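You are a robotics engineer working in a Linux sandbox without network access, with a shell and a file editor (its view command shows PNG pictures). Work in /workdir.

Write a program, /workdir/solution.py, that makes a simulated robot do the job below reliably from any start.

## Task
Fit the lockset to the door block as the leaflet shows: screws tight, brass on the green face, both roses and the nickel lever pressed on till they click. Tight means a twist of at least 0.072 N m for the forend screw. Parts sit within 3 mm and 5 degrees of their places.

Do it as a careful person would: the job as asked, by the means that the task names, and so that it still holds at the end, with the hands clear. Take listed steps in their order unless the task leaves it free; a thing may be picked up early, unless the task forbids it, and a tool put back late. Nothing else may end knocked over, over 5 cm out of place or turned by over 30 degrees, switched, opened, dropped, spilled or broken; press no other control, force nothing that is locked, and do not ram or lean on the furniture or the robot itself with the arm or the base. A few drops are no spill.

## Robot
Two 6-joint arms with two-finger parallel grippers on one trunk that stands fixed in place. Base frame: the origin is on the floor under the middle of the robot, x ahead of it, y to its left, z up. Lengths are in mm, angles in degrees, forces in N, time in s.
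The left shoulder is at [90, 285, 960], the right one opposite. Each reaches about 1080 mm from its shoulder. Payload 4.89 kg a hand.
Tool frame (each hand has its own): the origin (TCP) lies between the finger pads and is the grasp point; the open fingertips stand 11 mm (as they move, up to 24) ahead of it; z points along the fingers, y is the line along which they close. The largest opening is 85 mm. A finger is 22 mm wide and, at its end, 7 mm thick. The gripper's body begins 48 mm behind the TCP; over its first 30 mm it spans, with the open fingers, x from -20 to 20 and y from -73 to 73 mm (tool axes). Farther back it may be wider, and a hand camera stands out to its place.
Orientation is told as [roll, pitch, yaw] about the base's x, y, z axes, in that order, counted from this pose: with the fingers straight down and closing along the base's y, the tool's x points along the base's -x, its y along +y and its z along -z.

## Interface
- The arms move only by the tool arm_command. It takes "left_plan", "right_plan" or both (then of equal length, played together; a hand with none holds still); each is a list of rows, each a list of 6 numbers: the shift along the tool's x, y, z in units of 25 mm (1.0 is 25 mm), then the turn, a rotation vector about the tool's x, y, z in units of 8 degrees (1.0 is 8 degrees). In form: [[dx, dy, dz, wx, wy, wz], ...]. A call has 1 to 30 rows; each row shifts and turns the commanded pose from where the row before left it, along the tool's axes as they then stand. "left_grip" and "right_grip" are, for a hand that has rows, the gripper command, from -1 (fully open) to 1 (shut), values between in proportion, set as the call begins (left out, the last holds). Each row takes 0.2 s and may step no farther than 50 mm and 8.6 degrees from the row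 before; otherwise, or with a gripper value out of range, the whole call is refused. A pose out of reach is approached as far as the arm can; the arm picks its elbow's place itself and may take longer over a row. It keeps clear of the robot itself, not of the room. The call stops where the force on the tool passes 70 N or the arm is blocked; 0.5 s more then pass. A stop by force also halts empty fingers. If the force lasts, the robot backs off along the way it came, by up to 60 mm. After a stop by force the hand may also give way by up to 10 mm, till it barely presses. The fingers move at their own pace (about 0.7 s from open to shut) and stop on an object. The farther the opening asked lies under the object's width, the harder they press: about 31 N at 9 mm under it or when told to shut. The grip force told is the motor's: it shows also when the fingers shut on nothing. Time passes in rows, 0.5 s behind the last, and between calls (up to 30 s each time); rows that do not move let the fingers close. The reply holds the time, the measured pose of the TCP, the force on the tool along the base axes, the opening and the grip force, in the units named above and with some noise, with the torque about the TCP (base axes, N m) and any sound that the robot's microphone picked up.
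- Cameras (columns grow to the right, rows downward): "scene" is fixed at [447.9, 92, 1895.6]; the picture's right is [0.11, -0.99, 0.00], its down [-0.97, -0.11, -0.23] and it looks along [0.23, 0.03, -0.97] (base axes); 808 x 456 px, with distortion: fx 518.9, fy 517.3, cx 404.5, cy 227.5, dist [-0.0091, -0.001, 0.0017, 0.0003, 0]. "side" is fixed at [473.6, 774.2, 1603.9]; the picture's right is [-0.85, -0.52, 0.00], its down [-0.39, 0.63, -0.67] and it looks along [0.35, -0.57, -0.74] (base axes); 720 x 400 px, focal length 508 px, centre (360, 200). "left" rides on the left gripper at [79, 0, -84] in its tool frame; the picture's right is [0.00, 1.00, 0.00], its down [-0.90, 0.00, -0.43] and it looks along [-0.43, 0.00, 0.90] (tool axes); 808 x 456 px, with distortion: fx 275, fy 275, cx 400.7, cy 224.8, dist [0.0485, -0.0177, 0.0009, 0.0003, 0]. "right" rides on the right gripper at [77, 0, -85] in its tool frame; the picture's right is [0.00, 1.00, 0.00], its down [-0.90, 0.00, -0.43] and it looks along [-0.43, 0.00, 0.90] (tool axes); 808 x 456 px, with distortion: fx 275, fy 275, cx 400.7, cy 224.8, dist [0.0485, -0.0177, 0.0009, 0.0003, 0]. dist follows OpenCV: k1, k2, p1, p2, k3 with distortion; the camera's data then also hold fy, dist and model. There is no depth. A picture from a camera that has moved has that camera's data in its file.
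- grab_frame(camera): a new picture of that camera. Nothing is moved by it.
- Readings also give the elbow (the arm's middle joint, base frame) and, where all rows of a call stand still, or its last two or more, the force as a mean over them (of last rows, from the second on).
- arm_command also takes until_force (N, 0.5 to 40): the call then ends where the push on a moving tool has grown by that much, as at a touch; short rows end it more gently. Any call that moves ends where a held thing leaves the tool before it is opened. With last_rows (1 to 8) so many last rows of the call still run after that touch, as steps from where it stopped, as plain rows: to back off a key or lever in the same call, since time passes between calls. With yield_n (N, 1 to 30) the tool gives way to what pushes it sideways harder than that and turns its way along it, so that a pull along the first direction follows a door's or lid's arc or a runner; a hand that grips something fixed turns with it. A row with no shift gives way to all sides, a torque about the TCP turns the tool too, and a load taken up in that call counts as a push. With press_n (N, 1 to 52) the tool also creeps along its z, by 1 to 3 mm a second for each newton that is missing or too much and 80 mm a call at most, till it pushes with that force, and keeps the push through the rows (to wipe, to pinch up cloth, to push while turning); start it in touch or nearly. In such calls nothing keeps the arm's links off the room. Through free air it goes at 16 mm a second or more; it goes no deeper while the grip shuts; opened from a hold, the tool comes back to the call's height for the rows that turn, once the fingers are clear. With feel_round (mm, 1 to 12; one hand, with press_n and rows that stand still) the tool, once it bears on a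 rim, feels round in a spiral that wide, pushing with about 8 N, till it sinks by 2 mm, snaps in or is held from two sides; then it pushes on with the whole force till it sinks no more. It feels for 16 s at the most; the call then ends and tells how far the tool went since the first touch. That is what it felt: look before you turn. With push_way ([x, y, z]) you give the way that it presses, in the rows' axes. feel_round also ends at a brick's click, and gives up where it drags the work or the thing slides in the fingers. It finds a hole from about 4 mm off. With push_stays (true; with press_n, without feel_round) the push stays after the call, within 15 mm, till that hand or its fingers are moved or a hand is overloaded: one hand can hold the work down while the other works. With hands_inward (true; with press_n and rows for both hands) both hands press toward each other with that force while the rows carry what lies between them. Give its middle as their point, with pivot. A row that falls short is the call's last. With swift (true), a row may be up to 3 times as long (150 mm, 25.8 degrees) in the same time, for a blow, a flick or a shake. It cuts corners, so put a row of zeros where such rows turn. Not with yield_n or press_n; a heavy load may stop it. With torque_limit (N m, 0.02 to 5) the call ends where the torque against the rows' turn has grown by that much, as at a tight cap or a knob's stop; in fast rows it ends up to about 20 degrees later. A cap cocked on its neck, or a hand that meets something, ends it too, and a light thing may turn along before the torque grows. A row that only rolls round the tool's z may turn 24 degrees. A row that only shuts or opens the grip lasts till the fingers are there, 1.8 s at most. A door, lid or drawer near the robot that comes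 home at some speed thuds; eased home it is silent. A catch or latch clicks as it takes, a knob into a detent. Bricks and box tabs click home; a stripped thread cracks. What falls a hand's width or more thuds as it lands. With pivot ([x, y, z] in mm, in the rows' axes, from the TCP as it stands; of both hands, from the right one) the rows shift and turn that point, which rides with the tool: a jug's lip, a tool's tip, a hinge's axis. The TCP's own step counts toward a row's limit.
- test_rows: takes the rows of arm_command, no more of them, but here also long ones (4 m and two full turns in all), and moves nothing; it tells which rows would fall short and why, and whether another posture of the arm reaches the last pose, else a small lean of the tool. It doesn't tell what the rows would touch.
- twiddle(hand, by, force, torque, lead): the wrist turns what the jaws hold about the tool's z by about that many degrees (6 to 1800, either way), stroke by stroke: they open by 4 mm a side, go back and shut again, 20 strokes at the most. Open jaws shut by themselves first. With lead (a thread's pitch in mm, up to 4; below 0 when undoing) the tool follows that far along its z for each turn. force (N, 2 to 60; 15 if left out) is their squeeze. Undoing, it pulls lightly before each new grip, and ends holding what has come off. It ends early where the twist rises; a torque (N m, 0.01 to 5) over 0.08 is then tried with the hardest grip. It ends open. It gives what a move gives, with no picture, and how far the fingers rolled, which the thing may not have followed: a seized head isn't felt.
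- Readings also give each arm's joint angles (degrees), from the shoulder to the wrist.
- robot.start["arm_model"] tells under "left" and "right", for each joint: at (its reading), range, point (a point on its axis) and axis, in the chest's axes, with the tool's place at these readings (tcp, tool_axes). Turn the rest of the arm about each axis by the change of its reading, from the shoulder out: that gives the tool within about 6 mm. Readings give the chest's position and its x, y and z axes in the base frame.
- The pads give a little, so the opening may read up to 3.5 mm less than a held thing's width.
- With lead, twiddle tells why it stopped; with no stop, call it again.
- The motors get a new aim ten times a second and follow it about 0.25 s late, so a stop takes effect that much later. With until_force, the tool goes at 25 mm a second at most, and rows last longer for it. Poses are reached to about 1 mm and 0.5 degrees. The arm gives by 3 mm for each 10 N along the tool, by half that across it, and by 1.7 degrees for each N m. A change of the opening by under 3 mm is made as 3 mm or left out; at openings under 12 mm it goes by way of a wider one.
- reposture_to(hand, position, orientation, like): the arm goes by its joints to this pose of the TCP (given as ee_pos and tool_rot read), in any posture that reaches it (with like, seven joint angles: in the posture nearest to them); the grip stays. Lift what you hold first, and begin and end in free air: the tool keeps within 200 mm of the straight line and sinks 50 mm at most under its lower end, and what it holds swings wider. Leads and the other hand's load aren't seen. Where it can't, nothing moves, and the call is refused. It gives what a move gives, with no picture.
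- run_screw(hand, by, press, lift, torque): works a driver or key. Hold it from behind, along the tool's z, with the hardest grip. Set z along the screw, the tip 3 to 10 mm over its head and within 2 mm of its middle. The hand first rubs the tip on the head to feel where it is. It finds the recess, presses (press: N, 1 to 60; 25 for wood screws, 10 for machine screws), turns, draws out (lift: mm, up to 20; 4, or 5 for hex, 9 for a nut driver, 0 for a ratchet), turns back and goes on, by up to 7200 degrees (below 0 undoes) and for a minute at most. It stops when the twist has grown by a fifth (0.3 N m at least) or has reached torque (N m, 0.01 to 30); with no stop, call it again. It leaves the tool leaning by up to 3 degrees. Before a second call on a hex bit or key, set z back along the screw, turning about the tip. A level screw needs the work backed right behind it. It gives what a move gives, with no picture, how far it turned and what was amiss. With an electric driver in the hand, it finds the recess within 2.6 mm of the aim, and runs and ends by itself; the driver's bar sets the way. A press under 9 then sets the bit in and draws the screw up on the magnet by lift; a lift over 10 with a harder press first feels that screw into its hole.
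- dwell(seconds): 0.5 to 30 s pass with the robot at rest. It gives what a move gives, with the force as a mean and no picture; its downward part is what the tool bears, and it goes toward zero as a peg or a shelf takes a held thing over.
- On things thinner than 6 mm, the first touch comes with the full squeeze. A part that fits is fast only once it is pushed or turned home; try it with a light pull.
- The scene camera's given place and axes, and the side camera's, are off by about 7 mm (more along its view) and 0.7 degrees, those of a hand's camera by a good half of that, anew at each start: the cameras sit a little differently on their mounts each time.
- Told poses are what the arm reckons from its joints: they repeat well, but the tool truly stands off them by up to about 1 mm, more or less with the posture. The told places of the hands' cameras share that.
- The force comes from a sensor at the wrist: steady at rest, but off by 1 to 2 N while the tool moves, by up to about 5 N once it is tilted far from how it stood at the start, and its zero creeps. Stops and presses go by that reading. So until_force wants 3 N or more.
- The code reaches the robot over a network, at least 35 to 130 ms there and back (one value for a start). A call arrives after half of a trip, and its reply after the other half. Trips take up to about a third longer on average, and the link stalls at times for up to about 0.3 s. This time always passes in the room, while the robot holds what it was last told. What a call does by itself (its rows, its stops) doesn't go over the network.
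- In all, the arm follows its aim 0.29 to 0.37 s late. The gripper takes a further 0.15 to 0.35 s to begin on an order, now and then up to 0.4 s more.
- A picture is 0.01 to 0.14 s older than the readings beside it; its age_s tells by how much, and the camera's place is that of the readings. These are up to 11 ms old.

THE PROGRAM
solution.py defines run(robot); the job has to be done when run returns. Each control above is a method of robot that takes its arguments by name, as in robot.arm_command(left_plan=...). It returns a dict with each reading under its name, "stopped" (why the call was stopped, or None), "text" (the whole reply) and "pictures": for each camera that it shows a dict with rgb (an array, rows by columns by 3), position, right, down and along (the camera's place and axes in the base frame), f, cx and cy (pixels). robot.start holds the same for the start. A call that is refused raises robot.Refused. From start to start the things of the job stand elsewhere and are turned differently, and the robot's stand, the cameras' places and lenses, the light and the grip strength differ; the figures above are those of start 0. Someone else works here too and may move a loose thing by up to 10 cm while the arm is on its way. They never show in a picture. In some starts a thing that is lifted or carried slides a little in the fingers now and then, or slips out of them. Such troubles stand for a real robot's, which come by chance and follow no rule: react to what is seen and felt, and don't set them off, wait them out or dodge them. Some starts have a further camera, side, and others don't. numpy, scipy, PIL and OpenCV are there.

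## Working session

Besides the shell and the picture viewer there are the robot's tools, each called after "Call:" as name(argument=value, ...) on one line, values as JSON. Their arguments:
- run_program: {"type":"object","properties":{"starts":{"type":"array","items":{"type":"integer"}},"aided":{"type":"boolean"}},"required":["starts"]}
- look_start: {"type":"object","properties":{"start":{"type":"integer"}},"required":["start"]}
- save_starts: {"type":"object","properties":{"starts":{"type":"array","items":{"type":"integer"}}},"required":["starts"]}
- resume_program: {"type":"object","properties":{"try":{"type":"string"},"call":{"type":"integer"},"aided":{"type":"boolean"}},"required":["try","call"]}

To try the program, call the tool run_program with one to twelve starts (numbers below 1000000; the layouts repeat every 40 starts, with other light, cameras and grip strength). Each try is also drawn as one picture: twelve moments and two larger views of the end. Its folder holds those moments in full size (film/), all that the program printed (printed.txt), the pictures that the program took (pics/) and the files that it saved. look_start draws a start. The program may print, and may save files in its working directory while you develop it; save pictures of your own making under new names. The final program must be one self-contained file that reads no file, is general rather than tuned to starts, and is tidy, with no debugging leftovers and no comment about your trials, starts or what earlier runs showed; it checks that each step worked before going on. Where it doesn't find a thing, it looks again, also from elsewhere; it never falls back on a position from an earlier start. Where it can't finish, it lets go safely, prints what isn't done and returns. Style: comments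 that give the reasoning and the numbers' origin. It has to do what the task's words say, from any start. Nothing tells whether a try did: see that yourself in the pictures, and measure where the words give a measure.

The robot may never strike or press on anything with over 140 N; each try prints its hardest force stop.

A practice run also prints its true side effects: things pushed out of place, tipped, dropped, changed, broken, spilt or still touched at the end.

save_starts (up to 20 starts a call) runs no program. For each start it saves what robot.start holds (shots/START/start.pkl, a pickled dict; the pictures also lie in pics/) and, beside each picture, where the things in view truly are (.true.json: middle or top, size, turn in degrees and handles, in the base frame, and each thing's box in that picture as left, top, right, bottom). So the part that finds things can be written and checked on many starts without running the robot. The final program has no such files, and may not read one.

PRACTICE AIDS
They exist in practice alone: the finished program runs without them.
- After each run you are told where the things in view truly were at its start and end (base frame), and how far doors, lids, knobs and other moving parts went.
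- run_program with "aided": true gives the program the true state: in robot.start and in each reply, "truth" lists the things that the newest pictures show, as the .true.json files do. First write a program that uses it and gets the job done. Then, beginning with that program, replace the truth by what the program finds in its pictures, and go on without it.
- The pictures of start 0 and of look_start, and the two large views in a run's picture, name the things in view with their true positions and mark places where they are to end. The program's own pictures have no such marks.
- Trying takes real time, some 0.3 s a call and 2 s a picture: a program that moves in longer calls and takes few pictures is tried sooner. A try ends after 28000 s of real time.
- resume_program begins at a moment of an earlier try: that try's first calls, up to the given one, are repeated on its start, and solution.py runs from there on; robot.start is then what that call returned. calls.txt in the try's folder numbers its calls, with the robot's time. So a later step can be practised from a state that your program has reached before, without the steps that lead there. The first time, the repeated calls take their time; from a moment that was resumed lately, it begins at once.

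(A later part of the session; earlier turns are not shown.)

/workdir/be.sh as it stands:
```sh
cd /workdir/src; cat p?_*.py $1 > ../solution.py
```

Call:
run_program(starts=[120,121,122,123,124,125,126,127,128,129], aided=true)

```text
start 120: the program ran to its end; ended at 2405 s after 1217 calls; force stops 0; side effects: none; picture: runs/082_start120/film.png
truly, at the start (base frame, mm): mortise lock middle [842.0, 338.0, 780.0], turned -79.0 degrees; brass lever middle [664.0, 379.0, 729.0], turned 12.0 degrees; thumbturn cylinder middle [620.0, 72.0, 757.0], turned 157.0 degrees; forend screw middle [749.0, -122.0, 723.0], turned -146.0 degrees; forend screw middle [746.0, 236.0, 723.0], turned 109.0 degrees; brass rose middle [661.0, 219.0, 725.0], turned -175.0 degrees; nickel rose middle [882.0, 12.0, 725.0], turned 80.0 degrees; nickel lever middle [690.0, -228.0, 729.0], turned -52.0 degrees; drilled block middle [680.0, -50.0, 729.0], turned -90.0 degrees
truly, at the end (base frame, mm): mortise lock middle [770.0, 130.0, 869.0], turned -90.0 degrees; brass lever middle [664.0, 379.0, 729.0], turned 12.0 degrees; thumbturn cylinder middle [743.0, 117.0, 842.0], turned -90.0 degrees; forend screw middle [838.0, 130.0, 892.0], turned -161.0 degrees; forend screw middle [702.0, 130.0, 892.0], turned 121.0 degrees; brass rose middle [841.0, 538.0, 725.0], turned 49.0 degrees; nickel rose middle [800.0, 103.0, 843.0], turned 0.0 degrees; nickel lever middle [690.0, -228.0, 729.0], turned -52.0 degrees
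truly, parts that move: way bar (green end pushed in: it drives in; red: o slides from -5 (shut) to 5 (open) mm: 5 at the start, 5 to 5 on the way, 5 at the end; electric cross screwdriver shaft turns from 0 (shut) to 360 (open) degrees: -0 at the start, -0 to -0 on the way, -0 at the end
Trouble: the brass rose has slipped out of the left hand.
Trouble: the brass rose has slipped out of the left hand.
Trouble: the brass rose could not be taken in a way that lets it be fitted.
Trouble: the brass rose has slipped out of the left hand.
Trouble: the brass rose could not be taken in a way that lets it be fitted.
Trouble: the brass rose has slipped out of the left hand.
Trouble: the brass rose has slipped out of the left hand.
Trouble: the brass rose has slipped out of the left hand.
Trouble: the brass rose has slipped out of the left hand.
Trouble: the brass rose could not be taken in a way that lets it be fitted.
Trouble: the brass rose has slipped out of the left hand.
Trouble: the brass rose has slipped out of the left hand.
LEFT ['brass rose', 'brass lever', 'nickel lever'] time 2404.6 calls 1216 pics 131 cpu 147
OFF ['brass roseE[ -40.7 -381.2  119. ]', 'brass leverE[ 136.2 -232.7   69.5]', 'nickel leverE[110.2 297.8  69.5]'] grip 36.7 MB 343

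start 121: the program ran to its end; ended at 1693 s after 828 calls; force stops 0; side effects: none; picture: runs/082_start121/film.png
truly, at the start (base frame, mm): mortise lock middle [855.0, 77.0, 780.0], turned -82.0 degrees; brass lever middle [650.0, 178.0, 729.0], turned 5.0 degrees; thumbturn cylinder middle [753.0, -203.0, 757.0], turned -39.0 degrees; forend screw middle [789.0, -388.0, 723.0], turned -135.0 degrees; forend screw middle [729.0, -18.0, 723.0], turned -159.0 degrees; brass rose middle [929.0, -69.0, 725.0], turned 1.0 degrees; nickel rose middle [589.0, -145.0, 725.0], turned -114.0 degrees; nickel lever middle [690.0, -525.0, 729.0], turned -116.0 degrees; drilled block middle [680.0, -300.0, 729.0], turned -90.0 degrees
truly, at the end (base frame, mm): mortise lock middle [770.0, -120.0, 869.0], turned -90.0 degrees; brass lever middle [800.0, -103.0, 797.0], turned -99.0 degrees; thumbturn cylinder middle [743.0, -133.0, 842.0], turned -90.0 degrees; forend screw middle [702.0, -120.0, 892.0], turned -151.0 degrees; brass rose middle [800.0, -93.0, 843.0], turned -180.0 degrees; nickel rose middle [800.0, -147.0, 843.0], turned -180.0 degrees; nickel lever middle [801.0, -181.0, 797.0], turned -2.0 degrees
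truly, parts that move: way bar (green end pushed in: it drives in; red: o slides from -5 (shut) to 5 (open) mm: 5 at the start, 5 to 5 on the way, 5 at the end; electric cross screwdriver shaft turns from 0 (shut) to 360 (open) degrees: -0 at the start, -0 to -0 on the way, -0 at the end
LEFT [] time 1693.0 calls 827 pics 75 cpu 60
OFF ['nickel leverE[-2.5  0.9  0.8]'] grip 34.5 MB 326

start 122: the program ran to its end; ended at 1886 s after 880 calls; force stops 0; side effects: none; picture: runs/082_start122/film.png
truly, at the start (base frame, mm): mortise lock middle [861.0, 215.0, 780.0], turned -92.0 degrees; brass lever middle [705.0, 365.0, 729.0], turned 0.0 degrees; thumbturn cylinder middle [756.0, -111.0, 757.0], turned -23.0 degrees; forend screw middle [650.0, 191.0, 723.0], turned 75.0 degrees; forend screw middle [683.0, 184.0, 723.0], turned 150.0 degrees; brass rose middle [930.0, 421.0, 725.0], turned -124.0 degrees; nickel rose middle [617.0, 23.0, 725.0], turned -92.0 degrees; nickel lever middle [672.0, -291.0, 729.0], turned -80.0 degrees; electric cross screwdriver middle [844.0, -244.0, 879.0], turned -103.0 degrees; drilled block middle [680.0, -100.0, 729.0], turned -90.0 degrees; cross screwdriver middle [826.0, -326.0, 821.0], turned -103.0 degrees; way bar (green end pushed in: it drives in; red: o middle [840.0, -243.0, 828.0], slid to 5.0 (shut -5.0, open 5.0); electric cross screwdriver shaft middle [845.0, -244.0, 775.0], turned to -0.0 degrees (shut 0.0, open 360.0)
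truly, at the end (base frame, mm): mortise lock middle [770.0, 80.0, 869.0], turned -90.0 degrees; brass lever middle [800.0, 97.0, 797.0], turned -96.0 degrees; thumbturn cylinder middle [743.0, 67.0, 842.0], turned 90.0 degrees; forend screw middle [838.0, 80.0, 892.0], turned -131.0 degrees; forend screw middle [702.0, 80.0, 892.0], turned 64.0 degrees; brass rose middle [800.0, 107.0, 843.0], turned 0.0 degrees; nickel rose middle [800.0, 53.0, 843.0], turned 180.0 degrees; nickel lever middle [800.0, 19.0, 797.0], turned -4.0 degrees
truly, parts that move: way bar (green end pushed in: it drives in; red: o slides from -5 (shut) to 5 (open) mm: 5 at the start, 5 to 5 on the way, 5 at the end; electric cross screwdriver shaft turns from 0 (shut) to 360 (open) degrees: -0 at the start, -0 to -0 on the way, -0 at the end
LEFT [] time 1885.9 calls 879 pics 78 cpu 64
OFF [] grip 28.7 MB 326

start 123: the program ran to its end; ended at 1843 s after 815 calls; force stops 0; side effects: none; picture: runs/082_start123/film.png
truly, at the start (base frame, mm): mortise lock middle [798.0, 259.0, 780.0], turned -79.0 degrees; brass lever middle [632.0, 318.0, 729.0], turned -9.0 degrees; thumbturn cylinder middle [764.0, -264.0, 757.0], turned -57.0 degrees; forend screw middle [770.0, -77.0, 723.0], turned -139.0 degrees; forend screw middle [883.0, -86.0, 723.0], turned -48.0 degrees; brass rose middle [804.0, 383.0, 725.0], turned 177.0 degrees; nickel rose middle [817.0, 119.0, 725.0], turned -117.0 degrees; nickel lever middle [580.0, -350.0, 729.0], turned -105.0 degrees; electric cross screwdriver middle [937.0, -257.0, 879.0], turned -100.0 degrees; drilled block middle [630.0, -150.0, 729.0], turned -90.0 degrees; cross screwdriver middle [924.0, -339.0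, 821.0], turned -100.0 degrees
truly, at the end (base frame, mm): mortise lock middle [720.0, 30.0, 869.0], turned -90.0 degrees; brass lever middle [750.0, 47.0, 797.0], turned -101.0 degrees; thumbturn cylinder middle [694.0, 17.0, 842.0], turned 90.0 degrees; forend screw middle [652.0, 30.0, 892.0], turned 29.0 degrees; forend screw middle [788.0, 30.0, 892.0], turned -150.0 degrees; brass rose middle [750.0, 57.0, 843.0], turned 180.0 degrees; nickel rose middle [750.0, 3.0, 843.0], turned 0.0 degrees; nickel lever middle [751.0, -31.0, 797.0], turned -2.0 degrees
truly, parts that move: way bar (green end pushed in: it drives in; red: o slides from -5 (shut) to 5 (open) mm: 5 at the start, 5 to 5 on the way, 5 at the end; electric cross screwdriver shaft turns from 0 (shut) to 360 (open) degrees: -0 at the start, -0 to -0 on the way, -0 at the end
LEFT [] time 1842.6 calls 814 pics 71 cpu 57
OFF [] grip 38.6 MB 316

start 124: the program ran to its end; ended at 1916 s after 890 calls; force stops 0; side effects: none; picture: runs/082_start124/film.png
truly, at the start (base frame, mm): mortise lock middle [866.0, 225.0, 780.0], turned -91.0 degrees; brass lever middle [731.0, 344.0, 729.0], turned 1.0 degrees; thumbturn cylinder middle [769.0, -13.0, 757.0], turned -140.0 degrees; forend screw middle [621.0, 19.0, 723.0], turned -110.0 degrees; forend screw middle [678.0, 180.0, 723.0], turned -161.0 degrees; brass rose middle [889.0, 355.0, 725.0], turned -175.0 degrees; nickel rose middle [601.0, -161.0, 725.0], turned 112.0 degrees; nickel lever middle [771.0, -196.0, 729.0], turned -113.0 degrees; drilled block middle [680.0, -100.0, 729.0], turned -90.0 degrees; electric cross screwdriver middle [982.0, -94.0, 879.0], turned -79.0 degrees
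truly, at the end (base frame, mm): mortise lock middle [770.0, 80.0, 869.0], turned -90.0 degrees; brass lever middle [800.0, 97.0, 797.0], turned -84.0 degrees; thumbturn cylinder middle [744.0, 67.0, 842.0], turned -90.0 degrees; forend screw middle [838.0, 80.0, 892.0], turned -131.0 degrees; forend screw middle [702.0, 80.0, 892.0], turned 33.0 degrees; brass rose middle [800.0, 107.0, 843.0], turned 180.0 degrees; nickel rose middle [800.0, 53.0, 843.0], turned 0.0 degrees; nickel lever middle [799.0, 19.0, 797.0], turned -177.0 degrees
truly, parts that move: way bar (green end pushed in: it drives in; red: o slides from -5 (shut) to 5 (open) mm: 5 at the start, 5 to 5 on the way, 5 at the end; electric cross screwdriver shaft turns from 0 (shut) to 360 (open) degrees: -0 at the start, -0 to -0 on the way, -0 at the end
Trouble: the left hand got no proper hold of the near forend screw.
Trouble: there is no free way for the left hand.
Trouble: there is no free way for the left hand.
Trouble: there is no free way for the left hand.
LEFT [] time 1915.5 calls 889 pics 86 cpu 83
OFF [] grip 29.7 MB 300

start 125: the program ran to its end; ended at 1868 s after 840 calls; force stops 0; side effects: none; picture: runs/082_start125/film.png
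truly, at the start (base frame, mm): mortise lock middle [826.0, 236.0, 780.0], turned -95.0 degrees; brass lever middle [653.0, 345.0, 729.0], turned -2.0 degrees; thumbturn cylinder middle [563.0, -198.0, 757.0], turned -32.0 degrees; forend screw middle [591.0, 120.0, 723.0], turned 139.0 degrees; forend screw middle [741.0, -100.0, 723.0], turned -100.0 degrees; brass rose middle [729.0, 151.0, 725.0], turned -165.0 degrees; nickel rose middle [873.0, 132.0, 725.0], turned 98.0 degrees; nickel lever middle [634.0, -309.0, 729.0], turned -83.0 degrees; electric cross screwdriver middle [870.0, -233.0, 879.0], turned -111.0 degrees; drilled block middle [630.0, -150.0, 729.0], turned -90.0 degrees
truly, at the end (base frame, mm): mortise lock middle [720.0, 30.0, 869.0], turned -90.0 degrees; brass lever middle [750.0, 47.0, 797.0], turned -95.0 degrees; thumbturn cylinder middle [692.0, 17.0, 842.0], turned 90.0 degrees; forend screw middle [788.0, 30.0, 892.0], turned -105.0 degrees; forend screw middle [652.0, 30.0, 892.0], turned -101.0 degrees; brass rose middle [750.0, 57.0, 843.0], turned 180.0 degrees; nickel rose middle [750.0, 3.0, 843.0], turned 180.0 degrees; nickel lever middle [749.0, -31.0, 797.0], turned -9.0 degrees
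truly, parts that move: way bar (green end pushed in: it drives in; red: o slides from -5 (shut) to 5 (open) mm: 5 at the start, 5 to 5 on the way, 5 at the end; electric cross screwdriver shaft turns from 0 (shut) to 360 (open) degrees: -0 at the start, -0 to -0 on the way, -0 at the end
Trouble: the left hand got no proper hold of the nickel rose.
LEFT [] time 1868.0 calls 839 pics 79 cpu 68
OFF [] grip 39.7 MB 331

start 126: the program ran to its end; ended at 1887 s after 875 calls; force stops 0; side effects: none; picture: runs/082_start126/film.png
truly, at the start (base frame, mm): mortise lock middle [868.0, 177.0, 780.0], turned -94.0 degrees; brass lever middle [718.0, 323.0, 729.0], turned 8.0 degrees; thumbturn cylinder middle [617.0, -44.0, 757.0], turned -143.0 degrees; forend screw middle [624.0, -131.0, 723.0], turned 171.0 degrees; forend screw middle [592.0, -189.0, 723.0], turned 162.0 degrees; brass rose middle [697.0, 190.0, 725.0], turned -75.0 degrees; nickel rose middle [793.0, -148.0, 725.0], turned 167.0 degrees; nickel lever middle [795.0, -359.0, 729.0], turned -78.0 degrees
truly, at the end (base frame, mm): mortise lock middle [770.0, 30.0, 869.0], turned -90.0 degrees; brass lever middle [800.0, 47.0, 797.0], turned -87.0 degrees; thumbturn cylinder middle [744.0, 17.0, 842.0], turned -90.0 degrees; forend screw middle [838.0, 30.0, 892.0], turned 81.0 degrees; forend screw middle [702.0, 30.0, 892.0], turned 140.0 degrees; brass rose middle [800.0, 57.0, 843.0], turned 0.0 degrees; nickel rose middle [800.0, 3.0, 843.0], turned -180.0 degrees; nickel lever middle [801.0, -31.0, 797.0], turned -172.0 degrees
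truly, parts that move: way bar (green end pushed in: it drives in; red: o slides from -5 (shut) to 5 (open) mm: 5 at the start, 5 to 5 on the way, 5 at the end; electric cross screwdriver shaft turns from 0 (shut) to 360 (open) degrees: -0 at the start, -0 to -0 on the way, -0 at the end
LEFT [] time 1887.0 calls 874 pics 77 cpu 69
OFF [] grip 32.5 MB 298

start 127: the program ran to its end; ended at 1979 s after 899 calls; force stops 0; side effects: none; picture: runs/082_start127/film.png
truly, at the start (base frame, mm): mortise lock middle [863.0, 147.0, 780.0], turned -97.0 degrees; brass lever middle [668.0, 289.0, 729.0], turned 11.0 degrees; thumbturn cylinder middle [808.0, -204.0, 757.0], turned -43.0 degrees; forend screw middle [922.0, 41.0, 723.0], turned 150.0 degrees; forend screw middle [669.0, 132.0, 723.0], turned 179.0 degrees; brass rose middle [857.0, 389.0, 725.0], turned -144.0 degrees; nickel rose middle [605.0, -138.0, 725.0], turned -179.0 degrees; nickel lever middle [659.0, -354.0, 729.0], turned -83.0 degrees; drilled block middle [680.0, -150.0, 729.0], turned -90.0 degrees
truly, at the end (base frame, mm): mortise lock middle [770.0, 30.0, 869.0], turned -90.0 degrees; brass lever middle [800.0, 47.0, 797.0], turned -80.0 degrees; thumbturn cylinder middle [743.0, 17.0, 842.0], turned 90.0 degrees; forend screw middle [838.0, 30.0, 892.0], turned 99.0 degrees; forend screw middle [702.0, 30.0, 892.0], turned 60.0 degrees; brass rose middle [800.0, 57.0, 843.0], turned 0.0 degrees; nickel rose middle [800.0, 3.0, 843.0], turned -180.0 degrees; nickel lever middle [800.0, -31.0, 797.0], turned -178.0 degrees
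truly, parts that move: way bar (green end pushed in: it drives in; red: o slides from -5 (shut) to 5 (open) mm: 5 at the start, 5 to 5 on the way, 5 at the end; electric cross screwdriver shaft turns from 0 (shut) to 360 (open) degrees: -0 at the start, -0 to -0 on the way, -0 at the end
Trouble: the nickel lever has slipped out of the right hand.
LEFT [] time 1979.2 calls 898 pics 99 cpu 93
OFF [] grip 40.7 MB 398

start 128: the program ran to its end; ended at 2132 s after 962 calls; force stops 0; side effects: none; picture: runs/082_start128/film.png
truly, at the start (base frame, mm): mortise lock middle [917.0, 208.0, 780.0], turned -105.0 degrees; brass lever middle [726.0, 224.0, 729.0], turned -30.0 degrees; thumbturn cylinder middle [782.0, -110.0, 757.0], turned -6.0 degrees; forend screw middle [983.0, -86.0, 723.0], turned -53.0 degrees; forend screw middle [771.0, -282.0, 723.0], turned -149.0 degrees; brass rose middle [784.0, 414.0, 725.0], turned 147.0 degrees; nickel rose middle [637.0, -73.0, 725.0], turned -145.0 degrees; nickel lever middle [760.0, -370.0, 729.0], turned -77.0 degrees; electric cross screwdriver middle [863.0, -278.0, 879.0], turned -94.0 degrees; way bar (green end pushed in: it drives in; red: o middle [859.0, -278.0, 828.0], slid to 5.0 (shut -5.0, open 5.0); cross screwdriver middle [859.0, -362.0, 821.0], turned -94.0 degrees; drilled block middle [730.0, -150.0, 729.0], turned -90.0 degrees; electric cross screwdriver shaft middle [864.0, -278.0, 775.0], turned to -0.0 degrees (shut 0.0, open 360.0); tool block middle [862.0, -321.0, 755.0], turned -94.0 degrees; slotted block middle [917.0, 208.0, 742.0], turned -105.0 degrees
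truly, at the end (base frame, mm): mortise lock middle [820.0, 30.0, 869.0], turned -90.0 degrees; brass lever middle [850.0, 47.0, 797.0], turned -90.0 degrees; thumbturn cylinder middle [793.0, 17.0, 842.0], turned 90.0 degrees; forend screw middle [752.0, 30.0, 892.0], turned 165.0 degrees; forend screw middle [888.0, 30.0, 892.0], turned -170.0 degrees; nickel rose middle [850.0, 3.0, 843.0], turned -180.0 degrees; nickel lever middle [849.0, -31.0, 797.0], turned -173.0 degrees
truly, parts that move: way bar (green end pushed in: it drives in; red: o slides from -5 (shut) to 5 (open) mm: 5 at the start, 5 to 5 on the way, 5 at the end; electric cross screwdriver shaft turns from 0 (shut) to 360 (open) degrees: -0 at the start, -0 to -0 on the way, -0 at the end
LEFT [] time 2132.2 calls 961 pics 83 cpu 75
OFF [] grip 40.7 MB 309

start 129: the program ran to its end; ended at 1956 s after 869 calls; force stops 0; side effects: none; picture: runs/082_start129/film.png
truly, at the start (base frame, mm): mortise lock middle [845.0, 317.0, 780.0], turned -58.0 degrees; brass lever middle [664.0, 328.0, 729.0], turned 10.0 degrees; thumbturn cylinder middle [631.0, -20.0, 757.0], turned 82.0 degrees; forend screw middle [852.0, 229.0, 723.0], turned 16.0 degrees; forend screw middle [889.0, -99.0, 723.0], turned -78.0 degrees; brass rose middle [681.0, 530.0, 725.0], turned -155.0 degrees; nickel rose middle [864.0, -38.0, 725.0], turned -107.0 degrees; nickel lever middle [663.0, -315.0, 729.0], turned -119.0 degrees
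truly, at the end (base frame, mm): mortise lock middle [770.0, 80.0, 869.0], turned -90.0 degrees; brass lever middle [800.0, 97.0, 797.0], turned -101.0 degrees; thumbturn cylinder middle [743.0, 67.0, 842.0], turned 90.0 degrees; forend screw middle [838.0, 80.0, 892.0], turned 84.0 degrees; forend screw middle [702.0, 80.0, 892.0], turned -134.0 degrees; brass rose middle [800.0, 107.0, 843.0], turned 0.0 degrees; nickel rose middle [800.0, 53.0, 843.0], turned 180.0 degrees; nickel lever middle [801.0, 19.0, 797.0], turned -2.0 degrees
truly, parts that move: way bar (green end pushed in: it drives in; red: o slides from -5 (shut) to 5 (open) mm: 5 at the start, 5 to 5 on the way, 5 at the end; electric cross screwdriver shaft turns from 0 (shut) to 360 (open) degrees: -0 at the start, -0 to -0 on the way, -0 at the end
Trouble: the near forend screw is not so held that it can be put home.
LEFT [] time 1956.3 calls 868 pics 78 cpu 63
OFF [] grip 38.5 MB 305
```

```bash
cd /workdir; ls; ls src; wc -l src/*.py
```

```text
be.sh
build_e.sh
clean_v1.py
clean_v2.py
dev
lg
log.txt
pics
res.sh
runs
sc
shots
solution.py
src
src_bak10
src_bak11
src_bak12
src_bak13
src_bak4
src_bak5
src_bak6
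src_bak7
src_bak8
src_bak9
start0
tmp
dev.py
e_0.py
e_1.py
e_10.py
e_11.py
e_1b.py
e_2.py
e_3.py
e_4.py
e_5.py
e_6.py
e_7.py
e_8.py
e_9.py
e_d.py
e_g.py
e_h.py
e_t.py
e_x.py
e_y.py
p0_math.py
p1_arm.py
p2_parts.py
p3_vision.py
p4_motion.py
p5_plan.py
p6_eyes.py
p7_job.py
   126 src/dev.py
     0 src/e_0.py
    29 src/e_1.py
    17 src/e_10.py
    21 src/e_11.py
    12 src/e_1b.py
     7 src/e_2.py
    15 src/e_3.py
     7 src/e_4.py
    20 src/e_5.py
     7 src/e_6.py
    15 src/e_7.py
    17 src/e_8.py
     9 src/e_9.py
    46 src/e_d.py
    22 src/e_g.py
    18 src/e_h.py
    26 src/e_t.py
    58 src/e_x.py
    17 src/e_y.py
   171 src/p0_math.py
   134 src/p1_arm.py
   282 src/p2_parts.py
   488 src/p3_vision.py
   198 src/p4_motion.py
   331 src/p5_plan.py
   352 src/p6_eyes.py
   550 src/p7_job.py
  2995 total
```

```bash
cd /workdir; cat lg; cat res.sh; ls runs 2>/dev/null | tail -15; ls -d */ 
```

```text
#!/bin/sh
# lg RUN_startK [from] [to] : log without the routine lines
awk -v a=${2:-0} -v b=${3:-99999} '$1>=a && $1<=b' /workdir/runs/$1/log.txt | grep -v -E ' (cand|settle|reg |grip |> clear_way|> aim|> fasten|> inspect|> press_home)' | sed -E 's/ +/ /g; s/stopped in row [0-9]+ \((left|right) hand\): //; s/forend //; s/\[ /[/g' | cut -c1-${W:-170}
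#!/bin/sh
# res.sh RUN CALL : build solution.py that resumes at that state
cd /workdir; sh be.sh dev.py
python - "$1" "$2" <<'P'
import sys,glob
b=open(glob.glob(f'/workdir/runs/{sys.argv[1]}*/state{sys.argv[2]}.pkl')[0],'rb').read()
s=open('/workdir/solution.py').read().replace('STATE=None; CALL0=0',f'STATE={b!r}; CALL0={sys.argv[2]}')
open('/workdir/solution.py','w').write(s)
P
079_start117
079_start118
079_start119
080_start0
081_start106
082_start120
082_start121
082_start122
082_start123
082_start124
082_start125
082_start126
082_start127
082_start128
082_start129
dev/
pics/
runs/
shots/
src/
src_bak10/
src_bak11/
src_bak12/
src_bak13/
src_bak4/
src_bak5/
src_bak6/
src_bak7/
src_bak8/
src_bak9/
start0/
tmp/
```

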